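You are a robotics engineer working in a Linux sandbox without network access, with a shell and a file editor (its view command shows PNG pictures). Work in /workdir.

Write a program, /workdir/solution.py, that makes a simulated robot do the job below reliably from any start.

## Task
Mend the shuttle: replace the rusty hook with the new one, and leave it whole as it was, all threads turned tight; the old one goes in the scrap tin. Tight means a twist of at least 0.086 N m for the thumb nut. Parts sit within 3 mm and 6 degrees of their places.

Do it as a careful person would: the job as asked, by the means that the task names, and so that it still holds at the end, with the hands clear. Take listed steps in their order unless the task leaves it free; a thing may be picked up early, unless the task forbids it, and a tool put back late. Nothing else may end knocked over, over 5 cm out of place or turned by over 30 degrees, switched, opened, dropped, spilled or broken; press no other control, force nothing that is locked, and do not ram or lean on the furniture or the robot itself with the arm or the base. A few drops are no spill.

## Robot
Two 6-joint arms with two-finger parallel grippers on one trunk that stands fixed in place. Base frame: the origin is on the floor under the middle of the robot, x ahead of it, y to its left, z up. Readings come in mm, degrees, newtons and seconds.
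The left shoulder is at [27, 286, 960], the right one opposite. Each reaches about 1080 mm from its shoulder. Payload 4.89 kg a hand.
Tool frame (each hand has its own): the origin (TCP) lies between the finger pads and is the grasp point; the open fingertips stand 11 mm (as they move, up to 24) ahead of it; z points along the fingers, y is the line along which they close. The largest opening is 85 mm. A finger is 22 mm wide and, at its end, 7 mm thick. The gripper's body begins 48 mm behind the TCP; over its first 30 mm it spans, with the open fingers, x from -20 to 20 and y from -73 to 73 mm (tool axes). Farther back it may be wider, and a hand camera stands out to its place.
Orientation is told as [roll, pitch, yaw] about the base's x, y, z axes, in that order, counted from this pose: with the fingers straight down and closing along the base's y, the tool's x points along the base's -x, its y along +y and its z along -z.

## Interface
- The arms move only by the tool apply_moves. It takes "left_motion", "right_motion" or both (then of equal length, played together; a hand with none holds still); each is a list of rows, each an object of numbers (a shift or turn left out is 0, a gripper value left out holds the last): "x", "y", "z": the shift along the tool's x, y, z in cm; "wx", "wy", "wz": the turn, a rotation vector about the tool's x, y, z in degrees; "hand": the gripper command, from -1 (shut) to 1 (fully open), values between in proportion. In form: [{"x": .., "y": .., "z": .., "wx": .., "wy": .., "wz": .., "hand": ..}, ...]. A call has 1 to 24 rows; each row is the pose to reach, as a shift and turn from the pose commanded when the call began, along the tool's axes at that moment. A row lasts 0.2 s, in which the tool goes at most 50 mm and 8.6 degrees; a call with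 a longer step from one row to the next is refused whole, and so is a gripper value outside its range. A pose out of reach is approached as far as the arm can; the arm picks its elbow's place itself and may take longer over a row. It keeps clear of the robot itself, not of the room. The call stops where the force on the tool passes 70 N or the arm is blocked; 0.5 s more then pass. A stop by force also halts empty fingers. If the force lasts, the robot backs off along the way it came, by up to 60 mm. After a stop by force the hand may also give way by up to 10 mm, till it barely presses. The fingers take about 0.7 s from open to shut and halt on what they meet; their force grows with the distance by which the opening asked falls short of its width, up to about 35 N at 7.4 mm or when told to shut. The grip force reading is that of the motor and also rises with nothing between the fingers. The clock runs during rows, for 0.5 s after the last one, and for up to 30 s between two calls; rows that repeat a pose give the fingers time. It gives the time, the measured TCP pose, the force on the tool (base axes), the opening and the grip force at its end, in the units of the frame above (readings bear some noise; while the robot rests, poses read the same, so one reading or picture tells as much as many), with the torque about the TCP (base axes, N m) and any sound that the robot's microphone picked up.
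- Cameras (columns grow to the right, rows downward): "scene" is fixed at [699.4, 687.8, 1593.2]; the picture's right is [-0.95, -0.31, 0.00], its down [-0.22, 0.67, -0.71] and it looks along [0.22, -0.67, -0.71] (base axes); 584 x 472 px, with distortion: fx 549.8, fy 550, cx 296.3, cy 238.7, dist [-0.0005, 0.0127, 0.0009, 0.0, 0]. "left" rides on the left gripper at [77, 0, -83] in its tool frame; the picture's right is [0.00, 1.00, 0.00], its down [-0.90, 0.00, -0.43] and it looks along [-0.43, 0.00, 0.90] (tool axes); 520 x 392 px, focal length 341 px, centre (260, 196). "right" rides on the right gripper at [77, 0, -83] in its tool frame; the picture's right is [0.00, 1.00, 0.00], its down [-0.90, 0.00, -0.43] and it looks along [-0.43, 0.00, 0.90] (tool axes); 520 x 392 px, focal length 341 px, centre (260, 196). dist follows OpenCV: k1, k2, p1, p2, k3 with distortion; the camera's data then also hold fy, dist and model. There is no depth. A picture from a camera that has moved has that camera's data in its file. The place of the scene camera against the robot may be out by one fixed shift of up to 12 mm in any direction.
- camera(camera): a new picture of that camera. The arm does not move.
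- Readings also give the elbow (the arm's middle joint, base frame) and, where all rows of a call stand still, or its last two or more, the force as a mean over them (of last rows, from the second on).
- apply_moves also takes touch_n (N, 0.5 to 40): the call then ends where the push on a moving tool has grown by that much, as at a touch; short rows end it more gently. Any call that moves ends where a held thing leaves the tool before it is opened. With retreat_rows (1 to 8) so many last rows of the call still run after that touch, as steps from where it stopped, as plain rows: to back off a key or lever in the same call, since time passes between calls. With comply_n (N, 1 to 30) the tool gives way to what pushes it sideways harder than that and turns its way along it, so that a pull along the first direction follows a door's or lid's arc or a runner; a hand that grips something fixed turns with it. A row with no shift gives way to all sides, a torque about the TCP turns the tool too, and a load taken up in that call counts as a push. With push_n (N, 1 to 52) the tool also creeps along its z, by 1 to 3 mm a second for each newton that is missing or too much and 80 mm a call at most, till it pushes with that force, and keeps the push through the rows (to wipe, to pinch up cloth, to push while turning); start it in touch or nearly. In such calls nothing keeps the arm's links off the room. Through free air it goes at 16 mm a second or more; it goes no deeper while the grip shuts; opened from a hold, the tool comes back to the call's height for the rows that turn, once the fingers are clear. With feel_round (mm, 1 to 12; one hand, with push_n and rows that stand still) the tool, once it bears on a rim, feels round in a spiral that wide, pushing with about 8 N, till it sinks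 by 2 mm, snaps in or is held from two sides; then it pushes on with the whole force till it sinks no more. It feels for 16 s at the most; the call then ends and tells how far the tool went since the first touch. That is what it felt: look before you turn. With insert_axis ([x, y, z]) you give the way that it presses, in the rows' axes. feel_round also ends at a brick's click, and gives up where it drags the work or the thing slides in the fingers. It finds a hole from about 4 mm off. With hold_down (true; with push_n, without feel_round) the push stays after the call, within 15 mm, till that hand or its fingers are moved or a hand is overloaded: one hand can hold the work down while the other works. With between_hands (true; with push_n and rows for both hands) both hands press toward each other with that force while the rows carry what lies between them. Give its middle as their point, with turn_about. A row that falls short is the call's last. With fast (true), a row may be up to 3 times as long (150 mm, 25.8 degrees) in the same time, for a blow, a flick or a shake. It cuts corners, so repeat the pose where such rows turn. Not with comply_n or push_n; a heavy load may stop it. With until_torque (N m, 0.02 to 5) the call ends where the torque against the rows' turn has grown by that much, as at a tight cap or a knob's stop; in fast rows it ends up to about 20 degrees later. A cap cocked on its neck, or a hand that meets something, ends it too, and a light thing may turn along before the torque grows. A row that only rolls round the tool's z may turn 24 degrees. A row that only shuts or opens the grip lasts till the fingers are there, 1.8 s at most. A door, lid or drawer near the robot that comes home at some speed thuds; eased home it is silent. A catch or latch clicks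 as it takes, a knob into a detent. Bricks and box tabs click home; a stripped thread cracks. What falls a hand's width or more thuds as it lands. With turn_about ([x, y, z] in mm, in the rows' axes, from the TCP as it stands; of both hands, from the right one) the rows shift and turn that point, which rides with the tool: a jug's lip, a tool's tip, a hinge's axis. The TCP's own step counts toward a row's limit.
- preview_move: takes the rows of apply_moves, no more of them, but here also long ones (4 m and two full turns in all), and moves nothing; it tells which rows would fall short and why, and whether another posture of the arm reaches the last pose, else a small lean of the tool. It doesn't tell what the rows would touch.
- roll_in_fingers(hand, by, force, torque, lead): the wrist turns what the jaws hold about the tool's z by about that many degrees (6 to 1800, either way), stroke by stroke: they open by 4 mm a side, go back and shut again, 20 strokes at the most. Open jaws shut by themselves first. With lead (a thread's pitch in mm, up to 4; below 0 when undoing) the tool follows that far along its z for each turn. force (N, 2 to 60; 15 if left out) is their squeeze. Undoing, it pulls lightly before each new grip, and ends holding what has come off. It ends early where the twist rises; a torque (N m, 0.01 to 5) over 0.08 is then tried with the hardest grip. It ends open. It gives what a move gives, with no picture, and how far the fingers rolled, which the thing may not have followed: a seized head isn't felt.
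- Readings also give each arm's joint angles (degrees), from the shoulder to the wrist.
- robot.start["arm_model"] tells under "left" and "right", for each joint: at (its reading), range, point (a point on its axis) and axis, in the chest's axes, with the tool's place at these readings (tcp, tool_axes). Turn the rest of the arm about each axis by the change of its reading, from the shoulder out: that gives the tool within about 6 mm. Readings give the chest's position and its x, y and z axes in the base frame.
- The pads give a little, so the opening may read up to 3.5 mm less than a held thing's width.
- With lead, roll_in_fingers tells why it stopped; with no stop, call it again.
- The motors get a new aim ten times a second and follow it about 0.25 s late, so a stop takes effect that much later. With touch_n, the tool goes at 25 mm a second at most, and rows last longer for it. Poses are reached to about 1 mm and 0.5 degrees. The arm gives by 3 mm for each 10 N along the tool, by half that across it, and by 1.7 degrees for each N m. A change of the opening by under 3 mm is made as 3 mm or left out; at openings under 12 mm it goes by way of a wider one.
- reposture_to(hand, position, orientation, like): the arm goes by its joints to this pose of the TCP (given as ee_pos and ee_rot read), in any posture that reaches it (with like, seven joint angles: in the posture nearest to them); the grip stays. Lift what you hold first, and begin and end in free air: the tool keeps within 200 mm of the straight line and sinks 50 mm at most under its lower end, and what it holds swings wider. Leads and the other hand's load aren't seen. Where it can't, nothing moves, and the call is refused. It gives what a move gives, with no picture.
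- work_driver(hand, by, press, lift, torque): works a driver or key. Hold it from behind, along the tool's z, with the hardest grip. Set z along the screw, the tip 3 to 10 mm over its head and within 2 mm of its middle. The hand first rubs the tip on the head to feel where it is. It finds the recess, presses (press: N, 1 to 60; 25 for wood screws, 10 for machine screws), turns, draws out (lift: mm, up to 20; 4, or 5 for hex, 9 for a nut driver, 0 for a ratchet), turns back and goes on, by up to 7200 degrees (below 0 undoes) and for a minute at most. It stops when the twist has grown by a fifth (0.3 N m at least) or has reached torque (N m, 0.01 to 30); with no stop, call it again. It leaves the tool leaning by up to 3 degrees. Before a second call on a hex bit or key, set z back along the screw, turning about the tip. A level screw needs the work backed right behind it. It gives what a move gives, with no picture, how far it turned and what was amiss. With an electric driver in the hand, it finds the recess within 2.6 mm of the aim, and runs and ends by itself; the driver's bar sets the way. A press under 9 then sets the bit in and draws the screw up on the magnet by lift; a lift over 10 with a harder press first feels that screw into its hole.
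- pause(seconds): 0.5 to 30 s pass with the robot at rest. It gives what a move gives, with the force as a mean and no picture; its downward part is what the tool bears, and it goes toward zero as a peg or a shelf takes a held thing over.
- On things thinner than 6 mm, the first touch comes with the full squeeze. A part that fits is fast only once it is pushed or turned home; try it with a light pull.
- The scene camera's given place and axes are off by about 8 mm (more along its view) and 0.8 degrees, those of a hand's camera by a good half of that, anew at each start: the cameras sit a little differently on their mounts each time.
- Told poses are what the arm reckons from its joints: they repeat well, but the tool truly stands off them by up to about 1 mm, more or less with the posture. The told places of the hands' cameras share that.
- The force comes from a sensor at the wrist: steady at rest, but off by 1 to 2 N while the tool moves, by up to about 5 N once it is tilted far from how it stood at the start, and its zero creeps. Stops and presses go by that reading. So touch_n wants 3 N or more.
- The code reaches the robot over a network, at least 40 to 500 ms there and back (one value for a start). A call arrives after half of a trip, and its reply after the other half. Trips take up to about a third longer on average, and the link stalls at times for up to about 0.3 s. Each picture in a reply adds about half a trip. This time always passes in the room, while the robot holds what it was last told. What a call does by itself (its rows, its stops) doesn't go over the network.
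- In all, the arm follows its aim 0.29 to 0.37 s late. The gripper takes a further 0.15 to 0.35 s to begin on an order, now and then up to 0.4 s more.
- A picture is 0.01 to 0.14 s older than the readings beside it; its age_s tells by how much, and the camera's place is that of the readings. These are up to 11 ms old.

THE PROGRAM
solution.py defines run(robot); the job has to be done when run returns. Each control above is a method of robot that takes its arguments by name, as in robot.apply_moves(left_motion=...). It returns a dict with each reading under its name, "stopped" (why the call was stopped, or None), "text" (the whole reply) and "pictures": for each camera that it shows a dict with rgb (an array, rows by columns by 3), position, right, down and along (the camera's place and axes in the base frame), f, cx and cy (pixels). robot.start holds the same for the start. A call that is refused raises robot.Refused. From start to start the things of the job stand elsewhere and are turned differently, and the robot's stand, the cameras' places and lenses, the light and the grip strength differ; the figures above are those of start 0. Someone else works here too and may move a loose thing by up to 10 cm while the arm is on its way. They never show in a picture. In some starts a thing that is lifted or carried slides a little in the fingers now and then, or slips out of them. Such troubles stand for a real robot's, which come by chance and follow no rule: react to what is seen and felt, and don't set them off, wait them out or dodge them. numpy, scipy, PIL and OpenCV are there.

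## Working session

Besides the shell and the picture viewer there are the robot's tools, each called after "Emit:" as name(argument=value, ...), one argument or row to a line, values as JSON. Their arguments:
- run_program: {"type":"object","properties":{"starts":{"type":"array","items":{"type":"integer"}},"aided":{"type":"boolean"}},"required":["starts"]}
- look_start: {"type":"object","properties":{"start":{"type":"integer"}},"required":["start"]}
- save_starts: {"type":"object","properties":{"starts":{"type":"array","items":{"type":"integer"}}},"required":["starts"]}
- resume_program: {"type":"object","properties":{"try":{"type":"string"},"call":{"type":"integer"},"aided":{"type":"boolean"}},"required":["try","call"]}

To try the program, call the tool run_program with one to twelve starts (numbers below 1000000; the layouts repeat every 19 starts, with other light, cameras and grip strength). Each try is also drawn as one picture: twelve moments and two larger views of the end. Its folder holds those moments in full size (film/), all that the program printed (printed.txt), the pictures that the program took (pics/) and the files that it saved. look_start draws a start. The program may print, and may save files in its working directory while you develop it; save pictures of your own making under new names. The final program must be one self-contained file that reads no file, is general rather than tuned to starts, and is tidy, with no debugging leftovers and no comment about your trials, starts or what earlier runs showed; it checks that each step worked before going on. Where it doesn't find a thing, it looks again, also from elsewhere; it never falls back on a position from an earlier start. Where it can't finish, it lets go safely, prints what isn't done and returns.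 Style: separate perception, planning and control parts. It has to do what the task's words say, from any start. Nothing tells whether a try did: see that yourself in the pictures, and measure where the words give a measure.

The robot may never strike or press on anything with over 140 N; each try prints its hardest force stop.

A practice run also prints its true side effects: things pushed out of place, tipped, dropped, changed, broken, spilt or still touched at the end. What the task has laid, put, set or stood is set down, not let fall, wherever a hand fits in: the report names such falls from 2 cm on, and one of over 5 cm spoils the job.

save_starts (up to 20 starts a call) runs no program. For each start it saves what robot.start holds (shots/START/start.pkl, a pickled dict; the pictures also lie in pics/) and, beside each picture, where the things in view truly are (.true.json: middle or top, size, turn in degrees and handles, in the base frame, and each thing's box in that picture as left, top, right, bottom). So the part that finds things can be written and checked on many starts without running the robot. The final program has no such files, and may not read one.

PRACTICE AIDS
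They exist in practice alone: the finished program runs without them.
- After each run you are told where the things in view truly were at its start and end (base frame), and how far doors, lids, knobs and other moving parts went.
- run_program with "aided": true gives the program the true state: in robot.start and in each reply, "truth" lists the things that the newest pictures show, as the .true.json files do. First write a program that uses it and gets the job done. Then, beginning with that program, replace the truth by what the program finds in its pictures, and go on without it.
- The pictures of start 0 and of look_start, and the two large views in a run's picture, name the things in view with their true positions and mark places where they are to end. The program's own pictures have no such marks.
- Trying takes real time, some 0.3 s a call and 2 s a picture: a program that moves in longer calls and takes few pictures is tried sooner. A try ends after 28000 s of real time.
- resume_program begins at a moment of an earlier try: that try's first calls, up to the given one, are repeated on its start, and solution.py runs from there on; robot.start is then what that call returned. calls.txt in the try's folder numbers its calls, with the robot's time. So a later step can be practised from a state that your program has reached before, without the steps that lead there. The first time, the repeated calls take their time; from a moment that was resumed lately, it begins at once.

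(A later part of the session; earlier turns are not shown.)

```bash
cd /workdir; cat src/c_perception.py src/d_bench.py
```

```text
# =============================================================================
# Perception
# =============================================================================
# A colour is log(red/green), log(blue/green) and log(brightness), each less
# that of the table's wood.  A material is a range of each, with soft ends.
WOOD = np.array([0.24, -0.43, 4.85])
MATERIALS = {
    "wood": ((-0.06, 0.06), (-0.10, 0.12), (-0.70, 0.40)),
    "steel": ((-0.27, -0.06), (0.20, 0.47), (-0.70, 0.80)),
    "black": ((-0.32, -0.14), (0.32, 0.56), (-2.50, -0.55)),
    "brass": ((-0.10, 0.25), (-1.50, -0.28), (-1.20, 0.60)),
    "rust": ((0.15, 0.38), (0.00, 0.25), (-1.50, -0.30)),
    "red": ((0.48, 1.40), (0.15, 0.60), (-1.50, 0.10)),
    "blue": ((-0.55, -0.31), (0.46, 0.68), (-0.80, 0.60)),
    "paper": ((-0.27, -0.14), (0.26, 0.48), (0.00, 0.90)),
}
SOFTNESS = np.array([0.04, 0.06, 0.2])


def sample(image, pixels):
    """The image at fractional pixels; 0 outside it."""
    flat = np.asarray(pixels, np.float32).reshape(-1, 2)
    padded = np.zeros((len(flat) // 1024 + 1, 1024, 2), np.float32)
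    padded.reshape(-1, 2)[:len(flat)] = flat
    values = cv2.remap(image, padded, None, cv2.INTER_LINEAR).reshape((-1,) + image.shape[2:])
    return values[:len(flat)].reshape(pixels.shape[:-1] + image.shape[2:])


class View:
    """One picture of a hand's camera, with the pose it was taken from."""

    def __init__(self, picture, tool, opening, mount):
        self.tool, self.camera, self.fingers = tool, tool * mount, finger_shape(opening)
        self.focal = picture["f"]
        self.centre = np.array([picture["cx"], picture["cy"]]) - 0.5
        smooth = cv2.GaussianBlur(np.asarray(picture["rgb"], np.float32), (0, 0), 0.7)
        self.size = np.array(smooth.shape[1::-1])
        self.dx, self.dy = cv2.Sobel(smooth, -1, 1, 0) / 8, cv2.Sobel(smooth, -1, 0, 1) / 8
        xx, yy, xy = (self.dx ** 2).sum(2), (self.dy ** 2).sum(2), (self.dx * self.dy).sum(2)
        self.grain = np.dstack([xx - yy, 2 * xy]) / (xx + yy + 20)[..., None]
        self.soft_grain = cv2.GaussianBlur(self.grain, (0, 0), 1.2)
        level = np.log(smooth + 6)
        colour = np.dstack([level[..., 0] - level[..., 1], level[..., 2] - level[..., 1], level.mean(2)])
        woody = colour[(np.abs(colour - WOOD) < (0.1, 0.15, 0.5)).all(2)]
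        self.colour = colour - (np.median(woody, 0) if len(woody) > 5000 else WOOD)
        self.likeness = {}

    def like(self, material):
        """How much each pixel looks like the material, from 0 to 1."""
        if material not in self.likeness:
            low, high = np.array(MATERIALS[material]).T
            beyond = (self.colour - np.clip(self.colour, low, high)) / SOFTNESS
            self.likeness[material] = np.exp(-0.5 * (beyond ** 2).sum(2)).astype(np.float32)
        return self.likeness[material]

    def project(self, points):
        seen = (points - self.camera.p) @ self.camera.R
        return self.centre + self.focal * seen[..., :2] / np.maximum(seen[..., 2:], 1.0)

    def on_level(self, pixels, z):
        """Where the rays through the pixels meet the height z."""
        rays = np.c_[(pixels - self.centre) / self.focal, np.ones(len(pixels))] @ self.camera.R.T
        return self.camera.p + rays * (z - self.camera.p[2]) / np.minimum(rays[:, 2:], -0.1)

    def mm_per_pixel(self, point):
        return max((point - self.camera.p) @ self.camera.R[:, 2], 50.0) / self.focal

    def shows(self, points, others):
        """Which points lie in the picture, behind neither fingers nor other things."""
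        pixels = self.project(points)
        shown = ((pixels > 2) & (pixels < self.size - 3)).all(1)
        shown[shown] = ~Group([(self.fingers, self.tool), *others]).hides(points[shown], self.camera.p)
        return shown

    def patches(self, materials, size, count=8):
        """The middle pixels of the most marked patches of these materials, size pixels wide."""
        like = np.maximum.reduce([self.like(material) for material in materials]).copy()
        for solid in self.fingers.solids:
            cv2.fillConvexPoly(like, cv2.convexHull(self.project(self.tool(solid.corners)).astype(np.int32)), 0)
        marked = cv2.GaussianBlur(like, (0, 0), 0.3 * size) - cv2.GaussianBlur(like, (0, 0), 0.9 * size)
        peaks = (marked >= cv2.dilate(marked, np.ones((int(size) + 1,) * 2))) & (marked > 0.04)
        return np.argwhere(peaks)[np.argsort(-marked[peaks])[:count], ::-1]

    def outline(self, shape, pose, others, spacing=4.0):
        """The shape's edge pieces that this picture should show, in the shape's frame,
        and the share of them that nothing else hides."""
        pieces = shape.edges(pose.inverse()(self.camera.p), spacing * self.mm_per_pixel(pose.p))
        shown = self.shows(pose(pieces[:, 0]), others)
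        return pieces[shown], shown.mean() if len(shown) else 0.0

    def spots(self, shape, pose, others):
        """The shape's coloured spots that this picture should show, by material."""
        eye = pose.inverse()(self.camera.p)
        return {material: points[~shape.hides(points, eye) & self.shows(pose(points), others)]
                for material, points in shape.spots.items()}

    def trace(self, pieces):
        """The pixels of edge pieces and the directions across them."""
        ends = self.project(pieces)
        along = unit(ends[..., 1, :] - ends[..., 0, :])
        return ends[..., 0, :], np.stack([along[..., 1], -along[..., 0]], -1)

    def snap(self, pixels, across, reach):
        """The nearest true edges across the expected ones, and their strengths."""
        steps = span(reach, 0.25)
        probes = pixels[:, None] + across[:, None] * steps[:, None]
        slope = np.linalg.norm(sample(self.dx, probes) * across[:, None, :1]
                               + sample(self.dy, probes) * across[:, None, 1:], axis=-1)
        peaks = np.zeros(slope.shape)
        peaks[:, 1:-1] = slope[:, 1:-1] * ((slope[:, 1:-1] >= slope[:, :-2]) & (slope[:, 1:-1] > slope[:, 2:]))
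        best = np.argmax(np.sqrt(peaks) * np.exp(-(steps / reach) ** 2), 1)
        strength = peaks[np.arange(len(best)), best]
        weight = np.clip(slope - 0.6 * strength[:, None], 0, None) * (np.abs(steps - steps[best, None]) < 1.6)
        offset = (weight * steps).sum(1) / (weight.sum(1) + 1e-9)
        return pixels + across * offset[:, None], strength


@dataclass
class Sighting:
    """A pose and how well the pictures bear it out."""

    pose: Pose
    edges: float    # how well the expected edges show, from 0 to 1
    colour: float   # how well the colours fit, from 0 to 1
    shown: float    # the share of the edges that nothing hides
    length: int     # the number of edge pieces that were compared

    @property
    def score(self):
        return self.edges * (0.3 + 0.7 * self.colour) * min(1.0, self.shown / 0.5)

    @property
    def evidence(self):
        """Like the score, but in favour of the pose that explains more edges."""
        return (self.score - 0.2) * np.sqrt(self.length)


def agreement(views, shape, pose, others, shifts, soft=False):
    """For the pose and each shift of it: how well edges and colours agree with
    the pictures.  Also how much of the shape they show, as a share and in pieces."""
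    edges, colours, shares = [], [np.zeros((len(shifts), 0))], []
    for view in views:
        pieces, share = view.outline(shape, pose, others, 4.0 if soft else 3.0)
        across = view.trace(pose(pieces))[1]
        doubled = np.c_[across[:, 0] ** 2 - across[:, 1] ** 2, 2 * across.prod(1)]
        grain = sample(view.soft_grain if soft else view.grain, view.project(pose(pieces[:, 0]) + shifts[:, None]))
        edges.append((grain * doubled).sum(2))
        shares.append(share)
        for material, points in view.spots(shape, pose, others).items():
            colours.append(sample(view.like(material), view.project(pose(points) + shifts[:, None])))
    edges, colours = np.hstack(edges), np.hstack(colours)
    colour = colours.mean(1) if colours.shape[1] else np.full(len(shifts), 0.7)
    return np.clip(edges.sum(1) / max(edges.shape[1], 1), 0, 1), colour, max(shares), edges.shape[1]


def rate(views, shape, pose, others, shifts=np.zeros((1, 3)), soft=False):
    """The best sighting among shifts of a pose."""
    edges, colour, shown, length = agreement(views, shape, pose, others, shifts, soft)
    best = np.argmax(edges * (0.3 + 0.7 * colour))
    return Sighting(pose.shifted(shifts[best]), edges[best], colour[best], shown, length)


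def refine(sights, start, spread, axes=np.eye(3), reaches=(4.0, 2.5, 1.5, 1.5)):
    """Fit one pose to the edges in (view, shape, other things) sights.  The spread
    is how far it may stray from the start: three shifts and three turns along the axes."""
    def placed(change):
        return Pose(start.p + axes @ change[:3],
                    Rotation.from_rotvec(axes @ change[3:], degrees=True).as_matrix() @ start.R)

    change, firmness = np.zeros(6), 1 / np.array(spread, float) ** 2
    for reach in reaches:
        pose, matches = placed(change), []
        for view, shape, others in sights:
            pieces = view.outline(shape, pose, others, 3.0)[0]
            pixels, across = view.trace(pose(pieces))
            matches.append((view, pieces[:, 0], across, *view.snap(pixels, across, reach)))
        trust = np.concatenate([np.clip(match[4] / 10, 0, 1) for match in matches])

        def misses(change):
            pose = placed(change)
            return np.concatenate([((view.project(pose(points)) - found) * across).sum(1)
                                   for view, points, across, found, _ in matches])

        for _ in range(3):
            miss = misses(change)
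            slope = np.stack([(misses(change + step) - miss) * 1e3 for step in np.eye(6) * 1e-3], 1)
            weight = trust / (1 + (miss / (0.3 * reach)) ** 2)
            change -= np.linalg.solve(slope.T @ (slope * weight[:, None]) + np.diag(firmness),
                                      slope.T @ (weight * miss) + firmness * change)
    return placed(change)


def calibrate_mount(pictures):
    """Where a camera truly sits on its hand, from (picture, opening) pairs of its own fingers."""
    sights = []
    for picture, opening in pictures:
        view = View(picture, Pose(), opening, CAMERA_MOUNT)
        view.fingers = Shape()
        sights.append((view, pad_shape(opening), []))
    shifts = grid(span(12, 1), span(12, 0.5), span(12, 1.5))
    fit = sum(agreement([view], shape, Pose(), [], shifts, soft=True)[0] for view, shape, _ in sights)
    pads = refine(sights, Pose(shifts[np.argmax(fit)]), (4, 4, 4, 0.5, 0.5, 0.5), reaches=(4, 3, 2, 1.5, 1.5))
    return pads.inverse() * CAMERA_MOUNT


def best_fit(view, shape, guesses, others, reach, spread):
    """Slide each guessed pose level within reach, and fit the best to the edges."""
    step = max(1.5 * view.mm_per_pixel(guesses[0].p), reach / 25)
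    shifts = grid(span(reach, step), span(reach, step), (0,))
    rough = max((rate([view], shape, guess, others, shifts, soft=True) for guess in guesses), key=lambda s: s.score)
    if rough.score < 0.05:
        return rough
    return rate([view], shape, refine([(view, shape, others)], rough.pose, spread), others)


SEEN = 0.42             # the score from which a thing counts as seen
TABLE_GUESS = 740.0     # a bench's usual height, where the search for the true one begins
FIXED = 0.01            # the spread of what a fit may not change


@dataclass(eq=False)
class Part:
    """A loose thing and what is known of it."""

    name: str
    kind: Kind
    seat: Pose = None       # its place in the machine's frame
    proud: float = 0.0      # how far over its seat it rests till it is fastened
    fastening: str = None   # "thread" or "snap"
    berth: float = 0.0      # its place along the row in which the parts are laid out
    pose: Pose = None       # in the base frame; None while it is held or lost
    last: Pose = None       # where it was last known to be
    seated: bool = False


class Bench:
    """What the pictures have shown of the table and the things on it."""

    def __init__(self):
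        self.machine = Pose()
        self.worker = None      # the arm that works on the shuttle
        self.tall = []          # prisms round tall things
        self.unfit = []         # places where a part couldn't be set down
        self.cover = Part("cover", cover_kind(), Pose((0, 0, 110)), 1, "snap", -330)
        self.case = Part("bobbin case", case_kind(), Pose((0, 0, 116.5)), 2, "snap", -235)
        self.bobbin = Part("bobbin", bobbin_kind(), Pose((0, 0, 115)), berth=-190)
        self.nuts = [Part(f"{name} thumb nut", nut_kind(), Pose((0, y, 113)), 5, "thread", berth)
                     for name, y, berth in (("inner", -38, -150), ("outer", 38, -110))]
        self.ring = Part("race ring", ring_kind(), Pose((0, 0, 103)), berth=-30)
        self.old_hook = Part("rusty hook", hook_kind("rust"), Pose((0, 0, 101.5)), berth=60)
        self.new_hook = Part("new hook", hook_kind("steel"), Pose((0, 0, 101.5)), berth=60)
        self.tin = Part("scrap tin", tin_kind())
        self.keepers = [self.cover, self.case, self.bobbin, *self.nuts, self.ring]
        self.parts = [*self.keepers, self.old_hook, self.new_hook, self.tin]

    @property
    def level(self):
        return self.machine.p[2]

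    def things(self, without=None):
        """(shape, pose) of everything whose place is known."""
        loose = [(part.kind.shape, part.pose) for part in self.parts if part.pose and part is not without]
        return [(MACHINE, self.machine), (RACE, self.machine), *loose]

    def terrain(self, without=None):
        solids = [envelope(pose(solid.corners)) for shape, pose in self.things(without) for solid in shape.solids]
        return Terrain(self.level, solids + self.tall)

    def shuttle(self):
        """The race with the parts that sit in it, in the machine's frame."""
        back = self.machine.inverse()
        return Group([(RACE, Pose())] + [(part.kind.shape, back * part.pose) for part in self.parts if part.seated])

    def move_machine(self, pose):
        for part in self.parts:
            if part.seated:
                part.pose = part.last = pose * self.machine.inverse() * part.pose
        self.machine = pose

    def place(self, part, pose):
        part.pose, part.last, part.seated = pose, pose or part.last, False
        if pose and part.seat:
            off = (self.machine * part.seat).inverse() * pose
            part.seated = bool(np.hypot(*off.p[:2]) < 3 and -2 < off.p[2] < part.proud + 2.5 and off.tilt < 6)


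def find_machine(view, shuttle):
    """The machine's pose from a picture taken high over the table, or None."""
    shape, spread = Group([(MACHINE, Pose()), *shuttle.members]), (10, 10, 5, FIXED, FIXED, 3)
    middle = view.on_level(view.centre[None], TABLE_GUESS)[0]
    shifts = grid(span(400, 8), span(450, 8), (0,))
    by_colour = []
    for yaw in span(180, 8):
        pose = Pose(middle, turn(z=yaw))
        fit = sample(view.like("blue"), view.project(pose(shape.spots["blue"]) + shifts[:, None])).sum(1)
        by_colour.append((fit.max(), pose.shifted(shifts[np.argmax(fit)])))
    best = [pose for _, pose in sorted(by_colour, key=lambda entry: -entry[0])[:3]]
    pose = best_fit(view, shape, [pose.turned(yaw) for pose in best for yaw in span(4, 1)], [], 24, spread).pose
    sight = pose((0, -100, 110)) - view.camera.p
    sighting = best_fit(view, shape, [pose.shifted(sight * z / sight[2]) for z in span(40, 8)], [], 12, spread)
    return sighting.pose if sighting.score > 0.25 else None


def track_machine(views, bench, height_spread=FIXED):
    """The machine's pose from close pictures of the shuttle, or None."""
    shuttle, others = bench.shuttle(), [(MACHINE, bench.machine)]
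    spread = (4, 4, height_spread, FIXED, FIXED, 2)
    guesses = [bench.machine.turned(yaw) for yaw in span(2, 1)]
    pose = best_fit(views[0], shuttle, guesses, others, 9, spread).pose
    pose = refine([(view, shuttle, others) for view in views], pose, spread)
    return pose if rate(views, shuttle, pose, others).edges > 0.35 else None


def find_tall_things(views, bench):
    """Prisms round the placards, which hide the table's wood from every side."""
    xs, ys = np.arange(300, 1400, 4), np.arange(-700, 800, 4)
    cells = grid(xs, ys, (bench.level,))
    wood, paper = np.zeros((2, len(cells)))
    for view in views:
        shown = view.shows(cells, [(MACHINE, bench.machine)])
        for seen, material in ((wood, "wood"), (paper, "paper")):
            seen[shown] = np.maximum(seen[shown], sample(view.like(material), view.project(cells[shown])))
    mask = ((paper > 0.5) & (wood < 0.5)).reshape(len(xs), len(ys)).astype(np.uint8)
    mask = cv2.morphologyEx(mask, cv2.MORPH_CLOSE, np.ones((3, 3)))
    mask = cv2.morphologyEx(mask, cv2.MORPH_OPEN, np.ones((5, 5)))
    count, labels = cv2.connectedComponents(mask)
    blobs = [cells[labels.ravel() == label] for label in range(1, count)]
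    return [envelope(blob + 270 * UP) for blob in blobs if len(blob) > 250]


def level_spread(turning):
    return 4, 4, FIXED, FIXED, FIXED, 6 if turning else FIXED


def sight_in_seat(view, bench, part):
    """How well the picture shows the part in its seat, fastened or not."""
    kind, others = part.kind, bench.things(part)
    seat = Pose(bench.machine(part.seat.p), turn(z=part.last.yaw))
    shifts = grid(span(0.6, 0.3), span(0.6, 0.3), np.arange(0, part.proud + 0.1, 0.5))
    guesses = [seat.turned(yaw) for yaw in (span(90, 3) if kind.symmetry else (0,))]
    rough = max((rate([view], kind.shape, pose, others, shifts, soft=True) for pose in guesses), key=lambda s: s.score)
    spread = (0.1, 0.1, 0.1, FIXED, FIXED, 3 if kind.symmetry else FIXED)
    return rate([view], kind.shape, refine([(view, kind.shape, others)], rough.pose, spread), others)


def confirm(view, bench, part, reach=8.0):
    """The part's exact pose if it is about where it was thought to be, else None."""
    if part.seated:
        sighting = sight_in_seat(view, bench, part)
    else:
        guesses = [part.pose.turned(yaw) for yaw in (span(12, 3) if part.kind.symmetry else (0,))]
        sighting = best_fit(view, part.kind.shape, guesses, bench.things(part), reach, level_spread(part.kind.symmetry))
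    return sighting.pose if sighting.score > SEEN else None


def resting_poses(kind, place, yaw):
    """For each face on which a part can lie at that place, its poses at all yaws round that one."""
    faces = [(0, kind.symmetry, 6)]
    if not kind.reversible:
        faces.append((180, kind.symmetry, 6))
    if kind.rolls:
        faces.append((90, 180 if kind.reversible else 360, 12))
    for roll, period, step in faces:
        pose = Pose(place - UP * (kind.shape.corners @ turn(x=roll)[2]).min(), turn(x=roll))
        yield [pose.turned(yaw + more) for more in span(period / 2, step)]


def support_under(view, pixel, kind, terrain):
    """The place on which a part stands if its middle shows at that pixel."""
    heights = np.arange(terrain.level + 135, terrain.level - 1, -1.0)
    middles = np.vstack([view.on_level(pixel[None], z + kind.height / 2) for z in heights])
    ground = terrain.height(middles)
    first = np.argmax(ground >= heights - 1)
    return np.r_[middles[first, :2], ground[first]]


def discover(view, bench, part, ruled_out=()):
    """The best sighting of a part anywhere in a picture, or None."""
    kind, terrain, others = part.kind, bench.terrain(part), bench.things(part)
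    taken = [other.pose.p for other in bench.parts if other.pose and other not in (part, bench.tin)]
    size = kind.width / view.mm_per_pixel(view.on_level(view.centre[None], bench.level)[0])
    sightings = []
    for pixel in view.patches(kind.shape.spots, size):
        for guesses in resting_poses(kind, support_under(view, pixel, kind, terrain), part.last.yaw):
            spread = level_spread(kind.symmetry or 10 < guesses[0].tilt < 170)
            sightings.append(best_fit(view, kind.shape, guesses, others, 0.3 * kind.width + 6, spread))
    sightings = [s for s in sightings if all(np.linalg.norm(s.pose.p - p) > 10 for p in [*taken, *ruled_out])]
    if part.seat:
        sightings.append(sight_in_seat(view, bench, part))
    return max((s for s in sightings if s.score > SEEN), key=lambda s: s.evidence, default=None)


def measure_hold(view, bench, part, hold):
    """Where a part sits between the fingers, in the tool frame; None if it isn't seen.

    One picture can't tell how far along its line of sight a small part is, so a
    small offset is taken to lie across that line and a large one to be a slide down."""
    shape, others, tool = part.kind.shape, bench.things(part), view.tool
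    across = unit(np.cross(hold.p - CAMERA_MOUNT.p, (0, -1, 0)))
    shifts = np.vstack([np.arange(-2.4, 1.3, 0.3)[:, None] * across @ tool.R.T, -np.arange(2, 16, 0.5)[:, None] * UP])
    guesses = [tool * hold * Pose(R=turn(z=yaw)) for yaw in (span(24, 2) if part.kind.symmetry else (0,))]
    rough = max((rate([view], shape, guess, others, shifts, soft=True) for guess in guesses), key=lambda s: s.score)
    spread = (0.15, 0.5, 0.15, FIXED, FIXED, 4 if part.kind.symmetry else FIXED)
    pose = refine([(view, shape, others)], rough.pose, spread, tool.R)
    return tool.inverse() * pose if rate([view], shape, pose, others).score > SEEN else None
```

```bash
cd /workdir; cat src/e_planning.py
```

```text
# =============================================================================
# Planning
# =============================================================================
DOWN = np.diag([-1.0, 1.0, -1.0])   # the tool's axes with the fingers straight down
SIDES = {"right": -1, "left": 1}
FULL_STRETCH = 808.0                # from an arm's second joint to its wrist
WORK_YAW = 90.0                     # against the machine: a finger on either side of its free arm
ROW = -153.0                        # the parts are laid out along this x of the machine's frame
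OVERHEAD = 175.0                    # the tool's height over the table at which it clears the machine
LEANS = (0, -8, 8, -15, 15, -22, 22, -30, 30, -38, 38, -46, 46, -54, 54)


def stance(p, yaw, lean=0.0):
    """A tool pose; a lean below 0 points the fingers away from the hand's camera."""
    return Pose(p, turn(y=lean, z=yaw) @ DOWN)


def posture(side, tool):
    """How far an arm stretches for a tool pose, which way it points, and the
    tool's roll, pitch and yaw, with the yaw taken as the wrist gets there."""
    sign, fingers = SIDES[side], tool.R[:, 2]
    wrist = tool.p - 242 * fingers - (60, 420 * sign, 960)
    heading = np.arctan2(wrist[1], wrist[0]) + sign * np.arcsin(min(134 / np.hypot(*wrist[:2]), 1))
    ahead = np.array([np.cos(heading), np.sin(heading), 0])
    inward = sign * np.cross(ahead, UP)
    link = unit(np.cross(inward, fingers))
    stretch = np.linalg.norm(wrist - 134 * inward - 100 * link * np.sign(link @ ahead))
    angles = Rotation.from_matrix(tool.R @ DOWN).as_euler("xyz", degrees=True)
    angles[2] = np.degrees(heading) + wrap(angles[2] - np.degrees(heading))
    return stretch, np.degrees(heading), angles


def reaches(side, tool):
    stretch, heading, angles = posture(side, tool)
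    return stretch < FULL_STRETCH and abs(angles[2] - heading) < 155


def accessible(bench, side, tool):
    """Whether the arm can come down to the pose from over the machine."""
    return reaches(side, tool) and reaches(side, tool.shifted(UP * max(bench.level + OVERHEAD - tool.p[2], 0)))


def between(side, start, goal, mm, degrees):
    """Poses on the straight way to the goal, in steps of at most that size."""
    first, last = posture(side, start)[2], posture(side, goal)[2]
    count = int(np.ceil(max(np.linalg.norm(goal.p - start.p) / mm, np.abs(last - first).sum() / degrees, 1)))
    return [Pose(start.p + share * (goal.p - start.p), turn(*first + share * (last - first)) @ DOWN)
            for share in np.arange(1, count + 1) / count]


@functools.lru_cache
def hand_points(opening):
    """Points on the hand, in the tool frame."""
    fingers = [solid.surface(step) for solid, step in zip(finger_shape(opening).solids, (5, 8, 12) * 2)]
    return np.vstack(fingers + [solid.surface(16) for solid in HAND_BODY])


def blocked_by(terrain, tool, kind, opening, margin):
    """How far the hand has to rise to open and shut on a part without meeting anything."""
    return max(terrain.overlap(tool(hand_points(opening)), margin),
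               terrain.overlap(tool(hand_points(kind.width)), 1.0)) + 0.7


@dataclass
class Grasp:
    side: str
    tool: Pose
    hold: Pose      # the part in the tool frame
    opening: float
    cost: float


def tool_on(kind, yaw, lean):
    """The tool's pose in a part's frame that sets the pads' lower ends round its side."""
    slope, half = np.radians(abs(lean)) + 1e-6, kind.depth / 2
    ahead = np.array([-1.0 if lean > 0 else 1.0, 0, 0])
    behind = (min(half / np.tan(slope), 22 / np.cos(slope) - half * np.tan(slope)) - half * np.tan(slope)) / 2
    lowest = UP * (kind.height / 2 - kind.depth) - behind * ahead
    tip = stance(lowest + 11 * (np.cos(slope) * ahead + np.sin(slope) * UP), 0, lean)
    return Pose(R=turn(z=yaw)) * tip * Pose((0, 0, -fingertip(kind.width)))


def plan_grasp(bench, part, landing, side_now):
    """The best way to take a part so that it can be put down as the landing asks or,
    failing that, in the row; None if there is none."""
    kind, terrain, pose = part.kind, bench.terrain(part), part.pose
    faces = [pose, pose * Pose(R=turn(y=180))] if kind.reversible else [pose]
    options = []
    for face, yaw, lean, side in itertools.product(faces, kind.flats, LEANS[:1] if part.seated else LEANS, SIDES):
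        tool = face * tool_on(kind, yaw, lean)
        slant = 180 - tool.tilt
        if slant < 56 and (side == bench.worker or not part.seated):
            astray = abs(wrap(tool.yaw - bench.machine.yaw - WORK_YAW + 5))
            cost = max(slant, abs(lean)) / 3 + astray / 20 + 3 * (side != bench.worker) + 2 * (side != side_now)
            options += [(cost + 6 * (gap < 10), side, face, tool, kind.width + gap) for gap in (13, 7)]
    best = None
    for cost, side, face, tool, opening in sorted(options, key=lambda option: option[0]):
        if best and best.cost <= cost:
            break
        if not accessible(bench, side, tool):
            continue
        rise = max(blocked_by(terrain, tool, kind, opening, 3.0), 0)
        if rise > 0.4 * kind.depth:
            continue
        tool = tool.shifted(UP * rise)
        hold = tool.inverse() * face
        cost += 3 * rise + 8 * (blocked_by(terrain, tool, kind, opening, 8.0) > 0.5)
        if not landing(bench, part, side, hold):
            cost += 30 if row_landing(bench, part, side, hold) else np.inf
        if cost < (best.cost if best else np.inf):
            best = Grasp(side, tool, hold, opening, cost)
    return best


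def first_landing(bench, part, side, hold, places, room):
    """The tool pose that stands a held part at the first of the places that will do."""
    kind, terrain = part.kind, bench.terrain(part)
    poses = [Pose(UP * kind.height / 2, turn(z=bench.machine.yaw + yaw)) for yaw in span(180, 15)[1:]]
    poses.sort(key=lambda pose: abs(wrap(pose.yaw - bench.machine.yaw)) if kind.symmetry
               else abs(wrap((pose * hold.inverse()).yaw - bench.machine.yaw - WORK_YAW)))
    for poses in (poses[:1], poses[1:]) if kind.symmetry else (poses,):
        for place, pose in itertools.product(places, poses):
            tool = pose.shifted(place) * hold.inverse()
            if (accessible(bench, side, tool) and terrain.overlap(pose(kind.points) + place, room) < 0.5
                    and blocked_by(terrain, tool, kind, kind.width + 13, 6.0) < 3):
                return tool
    return None


def row_landing(bench, part, side, hold):
    """A free place beside the machine, near the part's own berth."""
    places = grid((ROW, ROW - 35), np.arange(-340, 160, 10), (0,))
    places = places[np.argsort(np.abs(places - (ROW, part.berth, 0)) @ (6, 1, 0))]
    places = [place for place in bench.machine(places) if all(np.linalg.norm(place - p) > 45 for p in bench.unfit)]
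    return first_landing(bench, part, side, hold, places, 14.0)


def tin_landing(bench, part, side, hold):
    places = grid(span(10, 10), span(20, 10), (TIN_FLOOR - bench.tin.kind.height / 2,))
    places = places[np.argsort(np.hypot(places[:, 0], places[:, 1]))]
    return first_landing(bench, part, side, hold, bench.tin.pose(places), 5.0)


def seat_landing(bench, part, side, hold):
    """The tool pose that rests a held part on its seat, if the hold allows it."""
    pose = (bench.machine * part.seat).shifted(UP * part.proud)
    astray = wrap((pose * hold.inverse()).yaw - bench.machine.yaw - WORK_YAW)
    tool = (pose if part.kind.symmetry else pose.turned(-astray)) * hold.inverse()
    upright = tool.tilt > 176 and (abs(astray) < 40 or not part.kind.symmetry)
    return tool if upright and side == bench.worker and reaches(side, tool) else None


def ways(bench, start, goal):
    """Ways from start to goal, as tool poses at the table's height: the straight one, and those
    by way of the row or the free arm's end.  These do their turning away from both ends."""
    back = bench.machine.inverse()
    gates = [(ROW, np.clip(back(pose.p)[1], -330, 130), 0) for pose in (start, goal)] + [(ROW, 130, 0), (0, 115, 0)]
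    start, goal = (pose.shifted(UP * (bench.level - pose.p[2])) for pose in (start, goal))
    yield [start, goal]
    for first, second in itertools.product(bench.machine(gates), repeat=2):
        stops = [start, Pose(first, start.R), Pose(second, goal.R), goal]
        yield [start] + [b for a, b in zip(stops, stops[1:-1]) if np.greater(a.gap(b), (15, 25)).any()
                         and np.greater(b.gap(goal), (15, 25)).any()] + [goal]


def plan_route(bench, side, start, goal, points, loaded):
    """Tool poses that carry the points of the hand and its load over everything to above the goal.
    A load is kept low, and away from the machine's gaps, out of which nothing can be picked."""
    terrain, back = bench.terrain(), bench.machine.inverse()
    clearance, floor = (10, 28) if loaded else (20, 145)

    def cost(way):
        path = np.vstack([np.linspace(a.p, b.p, 4 + int(a.gap(b)[0] / 3)) for a, b in zip(way, way[1:])])
        over = ((back(path)[:, :2] > (-75, -325)) & (back(path)[:, :2] < (215, 62))).all(1)
        gaps = over & (terrain.height(path) < bench.level + 50)
        return len(path) + loaded * (3 * over.sum() + 20 * gaps.sum())

    routes = []
    for way in sorted(ways(bench, start, goal), key=cost):
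        route = []
        for a, b in zip(way, way[1:]):
            swept = np.vstack([pose(points) for pose in [a, *between(side, a, b, 14, 8)]])
            height = max(terrain.overlap(swept, 9.0) + clearance, bench.level + floor - swept[:, 2].min())
            route += [a.shifted(UP * height), b.shifted(UP * height)]
        if all(reaches(side, pose) and pose.p[2] < bench.level + OVERHEAD + 60 for pose in route[1:]):
            return route
        routes.append(route)
    return min(routes, key=lambda route: max(posture(side, pose)[0] for pose in route[1:]))


def viewpoints(bench, point, distances):
    """(side, tool pose) from which a hand's camera looks at the point from several sides."""
    terrain = bench.terrain()
    for distance, yaw in itertools.product(distances, (0, 90, -90, 45, -45)):
        for lean, side in itertools.product((0, -15, -30, -45), sorted(SIDES, key=lambda s: s != bench.worker)):
            tool = stance(point, bench.machine.yaw + yaw, lean) * Pose((0, 0, -distance))
            tool = tool.shifted(UP * max(terrain.overlap(tool(hand_points(85)), 12.0) + 15, 0))
            if tool.p[2] < point[2] + distance + 110 and accessible(bench, side, tool):
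                yield side, tool
                break
```

```bash
cd /workdir; cat src/f_control.py
```

```text
# =============================================================================
# Control
# =============================================================================
BRISK, STEADY, GENTLE, FEELING = 200.0, 100.0, 25.0, 10.0   # speeds in mm a second
HOVER = 35.0                # how far over a grasp the hand stops to look
TIGHT = 0.086               # N m
REST = {side: stance((500, 380 * sign, 1090), 0) for side, sign in SIDES.items()}
LOOKOUTS = [("left", stance((620, 250, 1080), 0)), ("left", stance((700, 150, 1080), 0, -15)),
            ("right", stance((600, -120, 1080), 0)), ("right", stance((640, -300, 1080), 0)),
            ("right", stance((700, 0, 1080), 0, -15)), ("left", stance((560, 400, 1080), 0))]


class Mishap(Exception):
    """A step went wrong, but can be tried again."""


class Failure(Exception):
    """The job can't be finished."""


class Link:
    """The robot, its last readings and what it has heard."""

    def __init__(self, robot):
        self.robot, self.reply, self.heard = robot, robot.start, ""

    def call(self, control, **arguments):
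        """Use a control; gives why it stopped early, or an empty text."""
        self.reply = getattr(self.robot, control)(**arguments)
        self.heard += "".join(line for line in self.reply["text"].splitlines() if line.startswith("heard"))
        return self.reply["stopped"] or ""


class Arm:
    """One arm with its gripper and camera."""

    def __init__(self, link, side):
        self.link, self.side, self.mount = link, side, CAMERA_MOUNT

    def reading(self, name):
        return self.link.reply[f"{self.side}_{name}"]

    @property
    def tool(self):
        return Pose(self.reading("ee_pos"), turn(*self.reading("ee_rot")) @ DOWN)

    @property
    def width(self):
        return self.reading("width")

    def play(self, rows, **options):
        return self.link.call("apply_moves", **{f"{self.side}_motion": rows}, **options)

    def move(self, goal, speed, **options):
        """Go straight to a tool pose; gives why the arm stopped early, if it did."""
        poses = between(self.side, self.tool, goal, 0.2 * speed, np.clip(0.05 * speed, 2, 8))
        for first in range(0, len(poses), 22):
            back, rows = self.tool.inverse(), []
            for pose in poses[first:first + 22]:
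                step = back * pose
                values = np.r_[step.p / 10, Rotation.from_matrix(step.R).as_rotvec(degrees=True)]
                rows.append(dict(zip(("x", "y", "z", "wx", "wy", "wz"), values.tolist())))
            stopped = self.play(rows + rows[-1:], **options)
            if stopped or self.tool.gap(pose)[0] > 8:
                return stopped or "it fell short"
        return ""

    def rise(self, height):
        return self.move(self.tool.shifted(UP * height), STEADY / 2)

    def grip(self, opening):
        self.play([{"hand": min(opening / 42.5 - 1, 1.0)}])

    def push(self, force, rows=10, **options):
        return self.play([{}] * rows, push_n=force, **options)

    def roll(self, **options):
        """Roll what the fingers hold till that stops by itself; gives why it did."""
        for _ in range(6):
            stopped = self.link.call("roll_in_fingers", hand=self.side, force=20, **options)
            if stopped:
                return stopped
        return ""

    def picture(self):
        return self.link.robot.camera(camera=self.side)["pictures"][self.side]

    def look(self):
        return View(self.picture(), self.tool, self.width, self.mount)

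    def calibrate(self):
        pictures = []
        for opening in (20, 50, 85):
            self.grip(opening)
            pictures.append((self.picture(), self.width))
        self.mount = calibrate_mount(pictures)


class Handler:
    """Finds parts and moves them about, with one arm at a time."""

    def __init__(self, robot):
        self.link, self.bench = Link(robot), Bench()
        self.arms = {side: Arm(self.link, side) for side in SIDES}
        self.arm = self.arms["right"]
        self.load, self.hold = None, None   # the part in the fingers and its pose in the tool frame
        self.shuttle_touched = False        # since it was last looked at

    # ---- the empty hand -----------------------------------------------------
    def travel(self, side, goal, opening):
        """Bring an empty hand over everything to a pose, feeling its way down."""
        if side != self.arm.side:
            self.travel(self.arm.side, REST[self.arm.side], 85)
            self.arm = self.arms[side]
        arm = self.arm
        offset = arm.tool.p - goal.p
        if np.hypot(*offset[:2]) > 12 or arm.tool.gap(goal)[1] > 25:
            points = np.vstack([hand_points(round(arm.width)), hand_points(opening)])
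            route = plan_route(self.bench, side, arm.tool, goal, points, loaded=False)
            if route[0].p[2] > arm.tool.p[2] + 1:
                arm.move(route[0], STEADY)
            for pose in route[1:]:
                if arm.move(pose.shifted(UP * max(goal.p[2] - pose.p[2], 0)), BRISK).startswith("stopped"):
                    raise Mishap("the hand met something on its way")
        elif offset[2] < 0:
            arm.rise(-offset[2])
        if abs(arm.width - opening) > 2.5:
            arm.grip(opening)
        if np.greater(arm.tool.gap(goal), 1.5).any() and arm.move(goal, GENTLE, touch_n=6):
            arm.rise(10)
            raise Mishap("the hand met something on its way down")

    def look_from(self, side, tool, opening=85):
        self.travel(side, tool, opening)
        return self.arm.look()

    # ---- looking ------------------------------------------------------------
    def survey(self):
        """Find the machine, the tall things, the tin and the new hook."""
        bench, views = self.bench, []
        for arm in self.arms.values():
            arm.calibrate()
        for part in (*bench.keepers, bench.old_hook):
            bench.place(part, part.seat)
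        pose = None
        for side, tool in LOOKOUTS:
            if side != self.arm.side:
                self.arm.move(REST[self.arm.side], BRISK)
                self.arm = self.arms[side]
            self.arm.move(tool, BRISK)
            views.append(self.arm.look())
            pose = find_machine(views[-1], bench.shuttle()) if len(views) >= 3 else None
            if pose:
                break
        if not pose:
            raise Failure("the sewing machine isn't to be seen")
        bench.move_machine(pose)
        bench.worker = min(SIDES, key=lambda side: posture(side, self.over_shuttle())[0] + 60 * SIDES[side])
        bench.tall = find_tall_things(views, bench)
        self.look_at_shuttle(height_spread=5)
        for part in (bench.tin, bench.new_hook):
            part.last = bench.machine.shifted(bench.machine.R @ (0, 200, 0))
            sightings = filter(None, (discover(view, bench, part) for view in views))
            sighting = max(sightings, key=lambda s: s.evidence, default=None)
            if sighting:
                bench.place(part, sighting.pose)
            else:
                self.search(part)

    def over_shuttle(self, yaw=WORK_YAW):
        return stance(self.bench.machine((0, 0, 162)), self.bench.machine.yaw + yaw)

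    def look_at_shuttle(self, yaws=(WORK_YAW,), height_spread=FIXED):
        """Measure where the machine stands, for it slides when pushed; gives the pictures."""
        bench = self.bench
        for side, tool in [*LOOKOUTS[2:5], (None, None)]:
            views = [self.look_from(bench.worker, self.over_shuttle(yaw), 70) for yaw in yaws]
            pose = track_machine(views, bench, height_spread)
            if pose:
                bench.move_machine(pose)
                self.shuttle_touched = False
                return views
            pose = side and find_machine(self.look_from(side, tool), bench.shuttle())
            if pose:
                bench.move_machine(pose.shifted(UP * (bench.level - pose.p[2])))
        raise Failure("the shuttle isn't to be seen")

    def search(self, part):
        """Look for a part from ever farther off, and check from nearby what seems to be it."""
        bench, ruled_out = self.bench, []
        for side, tool in itertools.chain(viewpoints(bench, part.last.p, (90, 280)), LOOKOUTS):
            sighting = discover(self.look_from(side, tool), bench, part, ruled_out)
            if sighting and sighting.pose.gap(tool)[0] > 150:
                place = sighting.pose.p
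                closer = (discover(self.look_from(*viewpoint), bench, part, ruled_out)
                          for viewpoint in itertools.islice(viewpoints(bench, place, (90,)), 2))
                sighting = next(filter(None, closer), None)
                ruled_out.append(place)
            if sighting:
                return bench.place(part, sighting.pose)
        raise Failure(f"the {part.name} isn't to be seen")

    # ---- taking -------------------------------------------------------------
    def approach(self, part, landing):
        """Come over a part, as it lies now, ready to take it; gives the grasp."""
        bench, looked = self.bench, False
        for _ in range(8):
            for thing in bench.parts:
                if not thing.pose:
                    self.search(thing)
                    looked = False
            grasp = plan_grasp(bench, part, landing, self.arm.side)
            if not grasp:
                raise Failure(f"no hand can get at the {part.name}")
            hover = grasp.tool.shifted(UP * HOVER)
            if looked and grasp.side == self.arm.side and np.less(self.arm.tool.gap(hover), (10, 15)).all():
                self.arm.move(hover, GENTLE)
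                return grasp
            view, looked = self.look_from(grasp.side, hover, grasp.opening), True
            if part.seated:
                bench.move_machine(track_machine([view], bench) or bench.machine)
            bench.place(part, confirm(view, bench, part))
        raise Mishap("it doesn't stay where it was seen")

    def take(self, part, grasp):
        arm = self.arm
        self.shuttle_touched |= part.seated
        arm.move(grasp.tool, 0.8 * GENTLE, touch_n=5)
        if arm.tool.gap(grasp.tool)[0] > 3:
            self.bench.place(part, None)
            raise Mishap("the fingers met something")
        place = (arm.tool.inverse() * grasp.tool)(grasp.hold.p)
        if part.seated and part.fastening == "thread":
            if "come off" not in arm.roll(by=-1800, lead=-0.8):
                raise Mishap("it hasn't come off its thread")
        else:
            arm.grip(0)
        self.load, self.hold = part, Pose(place * (1, 0, 1), grasp.hold.R)
        self.bench.place(part, None)
        self.check_grip()

    def check_grip(self):
        part = self.load
        part.last = self.arm.tool * self.hold
        if not -2.5 < self.arm.width - part.kind.width < 3.5:
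            self.load = None
            self.link.call("pause", seconds=1.5)
            raise Mishap("it isn't between the fingers")

    # ---- the loaded hand ----------------------------------------------------
    def carry(self, landing):
        """Bring the load over its landing, and see how it sits in the fingers by then."""
        arm, part = self.arm, self.load
        points = np.vstack([hand_points(part.kind.width), self.hold(part.kind.points)])
        route = plan_route(self.bench, arm.side, arm.tool, self.aim(landing), points, loaded=True)
        if route[0].p[2] > arm.tool.p[2] + 1:
            self.lift(route[0])
        for pose in route[1:]:
            if np.greater(arm.tool.gap(pose), 1.5).any():
                stopped = arm.move(pose, STEADY)
                self.check_grip()
                if stopped:
                    raise Mishap("the hand met something on its way")
        view = arm.look()
        hold = measure_hold(view, self.bench, part, self.hold)
        self.hold = hold or self.hold
        return view, hold is not None

    def lift(self, goal):
        """Draw the load straight up; if it catches, give way to the side."""
        arm, part = self.arm, self.load
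        for options in ({"touch_n": 40 if part.fastening == "snap" else 15}, {"touch_n": 30, "comply_n": 3}):
            arm.move(goal, 0.8 * GENTLE, **options)
            self.check_grip()
            if arm.tool.p[2] > goal.p[2] - 3:
                return
        self.let_go(None)
        raise Mishap("it is stuck")

    def aim(self, landing):
        tool = landing(self.bench, self.load, self.arm.side, self.hold)
        if not tool:
            raise Mishap("it can't be put down from this hold")
        return tool

    def let_go(self, pose):
        self.arm.grip(self.load.kind.width + 12)
        self.bench.place(self.load, pose)
        self.load = None

    def set_down(self, landing):
        """Stand the load in the row or in the tin."""
        arm, bench, part = self.arm, self.bench, self.load
        view, _ = self.carry(landing)
        if landing is tin_landing:
            bench.place(bench.tin, confirm(view, bench, bench.tin, reach=20))
            if not bench.tin.pose:
                raise Mishap("the tin isn't where it was")
        tool = self.aim(landing)
        if np.hypot(*(tool.p - arm.tool.p)[:2]) > 4 or arm.tool.gap(tool)[1] > 8:
            self.carry(landing)
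            tool = self.aim(landing)
        touched = arm.move(tool.shifted(-6 * UP), FEELING, touch_n=4)
        self.check_grip()
        if arm.tool.p[2] > tool.p[2] + 3:
            arm.push(8)
        if not touched or arm.tool.p[2] > tool.p[2] + 6:
            bench.unfit.append(tool(self.hold.p))
            raise Mishap("the place isn't free")
        self.let_go(tool * self.hold)
        arm.rise(HOVER)
        bench.place(part, confirm(arm.look(), bench, part))
        if not part.pose:
            raise Mishap("it doesn't stand where it was put")

    def transfer(self, part, landing, put):
        """Take a part and put it in its next place, mending whatever goes wrong on the way.
        Where no one hold serves for both, the part is stood in the row and taken anew."""
        for _ in range(8):
            try:
                if self.load:
                    self.set_down(row_landing)
                    if landing is row_landing:
                        return
                if self.shuttle_touched and (landing is seat_landing or not part.seated):
                    self.look_at_shuttle()
                self.take(part, self.approach(part, landing))
                if landing(self.bench, part, self.arm.side, self.hold):
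                    return put(landing)
            except Mishap as mishap:
                print(f"{part.name}: {mishap}")
                if not self.load and self.arm.width > 5:
                    self.arm.grip(self.arm.width + 8)
        raise Failure(f"the {part.name} couldn't be put in its place")


class Mender(Handler):
    """Takes the shuttle apart and builds it up again."""

    def fit(self, landing):
        """Put the load in its seat and fasten it."""
        arm, bench, part = self.arm, self.bench, self.load
        for _ in range(2):
            if not self.carry(landing)[1]:
                raise Mishap("it sits askew in the fingers")
            tool = self.aim(landing)
            entry = bench.terrain().overlap((tool * self.hold)(part.kind.points), 2.0)
            arm.move(tool.shifted(UP * (entry + 2.5)), GENTLE, touch_n=5)
            self.check_grip()
            self.shuttle_touched, self.link.heard = True, ""
            if self.sink(tool):
                break
        else:
            raise Mishap("it doesn't go into its seat")
        resting = tool * self.hold
        if part.fastening == "thread":
            self.screw_on()
        else:
            self.let_go(resting)
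        if part.fastening == "snap":
            self.press_home(part)
        bench.place(part, resting.shifted(-UP * part.proud))
        view, = self.look_at_shuttle()
        bench.place(part, confirm(view, bench, part))
        if not part.seated:
            raise Mishap("it isn't in its seat")

    def sink(self, tool):
        """Push the load down to that tool pose, feeling round for the way in if it stands on a rim."""
        arm = self.arm
        snug = 1.2 if self.load.fastening == "thread" else 2.2

        def settle():
            for _ in range(5):
                before = arm.tool.p[2]
                arm.push(5, rows=14, comply_n=2)
                self.check_grip()
                if before - arm.tool.p[2] < 1 or arm.tool.p[2] < tool.p[2] + 0.7:
                    break
            return arm.tool.p[2] - tool.p[2]

        gap = settle()
        if gap < snug:
            return gap > -3.5
        held = "held from two sides" in arm.push(8, rows=2, feel_round=3)
        self.check_grip()
        return held and settle() < 3.2

    def screw_on(self):
        """Run the held nut down its stud and turn it tight."""
        arm, part = self.arm, self.load
        start, part.last, self.load = arm.tool.p[2], arm.tool * self.hold, None
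        for _ in range(3):
            if "twist" not in arm.roll(by=1800, lead=0.8, torque=0.12):
                break
            if self.turn_tight() > 1.6 * TIGHT and start - arm.tool.p[2] > part.proud / 2:
                return
        raise Mishap("it doesn't turn tight")

    def turn_tight(self):
        """Turn the nut between the open fingers with the hardest grip; gives the greatest twist."""
        arm = self.arm
        opening = arm.width
        arm.move(stance(arm.tool.p, self.bench.machine.yaw + WORK_YAW), BRISK)
        arm.grip(0)
        zero, greatest = arm.reading("wrist_torque")[2], 0.0
        for _ in range(22):
            arm.play([{"wz": 4.0}])
            greatest = max(greatest, arm.reading("wrist_torque")[2] - zero)
            if greatest > 2 * TIGHT:
                break
        arm.grip(opening + 2)
        return greatest

    def press_home(self, part):
        """Press on a part's top with shut fingers till it is heard to snap in."""
        arm = self.arm
        top = stance(part.pose.p + UP * (part.kind.height / 2 + fingertip(0)), self.bench.machine.yaw + WORK_YAW)
        arm.move(top.shifted(12 * UP), STEADY / 2)
        arm.grip(0)
        arm.move(top.shifted(-5 * UP), FEELING, touch_n=4)
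        for force in (14, 21, 28, 34, 40):
            if "snap" not in self.link.heard:
                arm.push(force, rows=8)
        arm.grip(12)
        arm.rise(12)
        if "snap" not in self.link.heard:
            raise Mishap("it doesn't snap in")

    def steps(self):
        """The job, as (what is to be done, the call that does it)."""
        bench = self.bench

        def move(part, landing, put):
            return functools.partial(self.transfer, part, landing, put)

        yield "look over the table", self.survey
        for part in bench.keepers:
            yield f"take off the {part.name}", move(part, row_landing, self.set_down)
            if part is bench.cover:
                yield "measure the open shuttle", lambda: self.look_at_shuttle((0, WORK_YAW), height_spread=2)
        yield "put the rusty hook in the tin", move(bench.old_hook, tin_landing, self.set_down)
        yield "look at the new hook", lambda: self.search(bench.new_hook)
        for part in (bench.new_hook, *reversed(bench.keepers)):
            yield f"fit the {part.name}", move(part, seat_landing, self.fit)

    def stand_clear(self):
        """Set down whatever is still held, and take the hand away."""
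        for _ in range(3):
            with contextlib.suppress(Mishap):
                if self.load:
                    self.set_down(row_landing)
        if self.load:
            self.arm.move(self.arm.tool.shifted(-200 * UP), FEELING, touch_n=4)
            self.let_go(None)
        with contextlib.suppress(Mishap):
            self.travel(self.arm.side, REST[self.arm.side], 85)


def run(robot):
    mender = Mender(robot)
    steps = list(mender.steps())
    try:
        while steps:
            steps[0][1]()
            steps.pop(0)
        print("The shuttle is mended, and the rusty hook is in the tin.")
    except (Mishap, Failure, robot.Refused) as trouble:
        print(f"Stopped: {trouble}. Not done: {', '.join(name for name, _ in steps)}.")
    mender.stand_clear()
```

```bash
cd /workdir; ls runs | tail -20; ls runs/015_start6 | grep -v '^v' ; cat runs/01[45]_start*/log.txt | grep -o "\[.*stopped[^]]*\]" | sed 's/.*\(stopped[^]]*\)/\1/' | sed 's/[0-9.]\+/N/g' | sort | uniq -c | sort -rn | head -30; grep -h "stopped" dev/base.py dev/aided1.py | head; ls shots | head -30
```

```text
013_start4
013_start5
013_start6
013_start7
013_start8
014_start1
015_start12
015_start13
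015_start15
015_start16
015_start18
015_start2
015_start3
015_start4
015_start5
015_start6
015_start7
015_start8
016_start6
017_start6
calls.txt
film
film.png
log.txt
mount_left.pkl
mount_right.pkl
pics
printed.txt
solution.py
     26 stopped: it has come off its thread and is still held']
     16 stopped: the twist at the wrist rose to the torque asked for']
     10 stopped in row N (right hand): the force on the tool passed its limit at N N (the readings are from after the']
      9 stopped in row N (right hand): the held thing left the tool; the commanded pose is now the measured one']
      8 stopped in row N (right hand): it sank and bears again, or is held from two sides; the commanded pose is now t']
      1 stopped: the grip shut on nothing']
      1 stopped in row N (left hand): the held thing left the tool; the commanded pose is now the measured one']
        print(tag,'t',r['time_s'],r[h+'_ee_pos'],r[h+'_ee_rot'],'F',r[h+'_ft_force'],'T',r[h+'_wrist_torque'],'w',r[h+'_width'],'g',r[h+'_finger_force'],'stop',(r['stopped'] or '')[:60])
            if m==n or s.r['stopped']: return s.r
            if m==n or r['stopped']: return r
                if r['stopped']: break
                if r['stopped']: break
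0
1
10
11
12
13
14
15
16
17
18
2
3
4
5
6
7
8
9
```

```bash
cd /workdir; cat dev/base.py | head -80; sed -n 1,60p runs/015_start6/calls.txt | cut -c1-250
```

```text
import numpy as np, cv2, time
from scipy.spatial.transform import Rotation as Rot
R0 = np.diag([-1.0, 1.0, -1.0])
def rot_of(rpy): return Rot.from_euler('xyz', rpy, degrees=True).as_matrix() @ R0
def rpy_of(R): return Rot.from_matrix(R @ R0).as_euler('xyz', degrees=True)
def ray(p, u, v):
    d = np.array(p['along']) + np.array(p['right'])*(u-p['cx'])/p['f'] + np.array(p['down'])*(v-p['cy'])/p.get('fy',p['f'])
    return d
def on_plane(p,u,v,z):
    d=ray(p,u,v); o=np.array(p['position']); return o+d*(z-o[2])/d[2]
def project(p,X):
    d=np.asarray(X,float)-np.array(p['position'])
    z=d@np.array(p['along'])
    return np.stack([p['cx']+p['f']*(d@np.array(p['right']))/z, p['cy']+p.get('fy',p['f'])*(d@np.array(p['down']))/z],-1)
class Arm:
    def __init__(s, robot, hand):
        s.robot=robot; s.h=hand; s.r=robot.start
    @property
    def pos(s): return np.array(s.r[s.h+'_ee_pos'],float)
    @property
    def R(s): return rot_of(s.r[s.h+'_ee_rot'])
    def show(s,tag=''):
        r=s.r;h=s.h
        print(tag,'t',r['time_s'],r[h+'_ee_pos'],r[h+'_ee_rot'],'F',r[h+'_ft_force'],'T',r[h+'_wrist_torque'],'w',r[h+'_width'],'g',r[h+'_finger_force'],'stop',(r['stopped'] or '')[:60])
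    def rows(s,rows,**kw):
        s.r=s.robot.apply_moves(**{s.h+'_motion':rows},**kw); return s.r
    def go(s,pos=None,rpy=None,hand=None,step=40.,astep=8.,hold=1,**kw):
        pos=s.pos if pos is None else np.array(pos,float)
        R1=s.R if rpy is None else rot_of(rpy)
        while True:
            d=s.R.T@(pos-s.pos); w=Rot.from_matrix(s.R.T@R1).as_rotvec(degrees=True)
            n=max(1,int(np.ceil(max(np.linalg.norm(d)/step,np.linalg.norm(w)/astep))))
            m=min(n,24-hold)
            rows=[]
            for i in list(range(1,m+1))+[m]*hold:
                a=i/n
                row=dict(x=d[0]*a/10,y=d[1]*a/10,z=d[2]*a/10,wx=w[0]*a,wy=w[1]*a,wz=w[2]*a)
                row={k:float(v) for k,v in row.items()}
                if hand is not None: row['hand']=hand
                rows.append(row)
            s.rows(rows,**kw)
            if m==n or s.r['stopped']: return s.r
    def grip(s,w,**kw):
        return s.rows([dict(hand=float(np.clip(w/85*2-1,-1,1)))],**kw)
    def pic(s,cam=None):
        cam=cam or s.h
        r=s.robot.camera(camera=cam); return r['pictures'][cam]
def extra(r):
    keys=('time_s','left_','right_','chest','left joints','right joints','stops so far')
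    print('   >>',[l for l in r['text'].split('\n') if not l.startswith(keys) and 'changed by as much' not in l])
def truth(robot,names,cam='right'):
    for t in robot.camera(camera=cam)['truth']:
        if any(n in t['name'] for n in names): print('   ',t['name'],t.get('centre'),t['yaw'],t.get('tilt'))
def fine(A,pos,rpy=None,n=3,tol=0.25):
    for k in range(n):
        e=np.array(pos)-A.pos
        print('      fine',np.round(e,1),A.r[A.h+'_ee_rot'])
        if np.linalg.norm(e[:2])<tol: break
        A.go(pos,rpy,hold=1)
1 1.5 s apply_moves
2 1.5 s camera
3 1.7 s camera
4 3.2 s apply_moves
5 3.2 s camera
6 3.3 s camera
7 4.8 s apply_moves
8 4.9 s camera
9 5.0 s camera
10 6.5 s apply_moves
11 6.6 s camera
12 8.3 s apply_moves
13 10.2 s apply_moves
14 10.2 s camera
15 13.5 s apply_moves
16 14.6 s apply_moves
17 14.7 s camera
18 17.2 s apply_moves
19 19.2 s apply_moves
20 22.5 s apply_moves
21 22.6 s camera
22 23.7 s apply_moves
23 27.2 s apply_moves
24 29.1 s apply_moves
25 29.1 s camera
26 33.3 s apply_moves
27 34.5 s apply_moves
28 35.8 s apply_moves
29 35.9 s camera
30 37.4 s apply_moves
31 40.0 s apply_moves
32 41.1 s apply_moves
33 41.2 s camera
34 42.3 s apply_moves
35 45.6 s apply_moves
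36 46.6 s apply_moves
37 46.7 s camera
38 47.8 s apply_moves
39 51.1 s apply_moves
40 52.2 s apply_moves
41 52.2 s camera
42 54.6 s apply_moves
43 56.2 s apply_moves
44 58.6 s apply_moves
45 58.7 s camera
46 59.8 s apply_moves
47 62.7 s apply_moves
48 64.5 s apply_moves
49 64.6 s camera
50 68.7 s apply_moves
51 70.0 s apply_moves
52 71.2 s apply_moves
53 71.3 s camera
54 72.8 s apply_moves
55 75.0 s apply_moves
56 76.1 s apply_moves
57 76.2 s camera
58 78.5 s apply_moves
59 80.0 s apply_moves
60 82.4 s apply_moves
```

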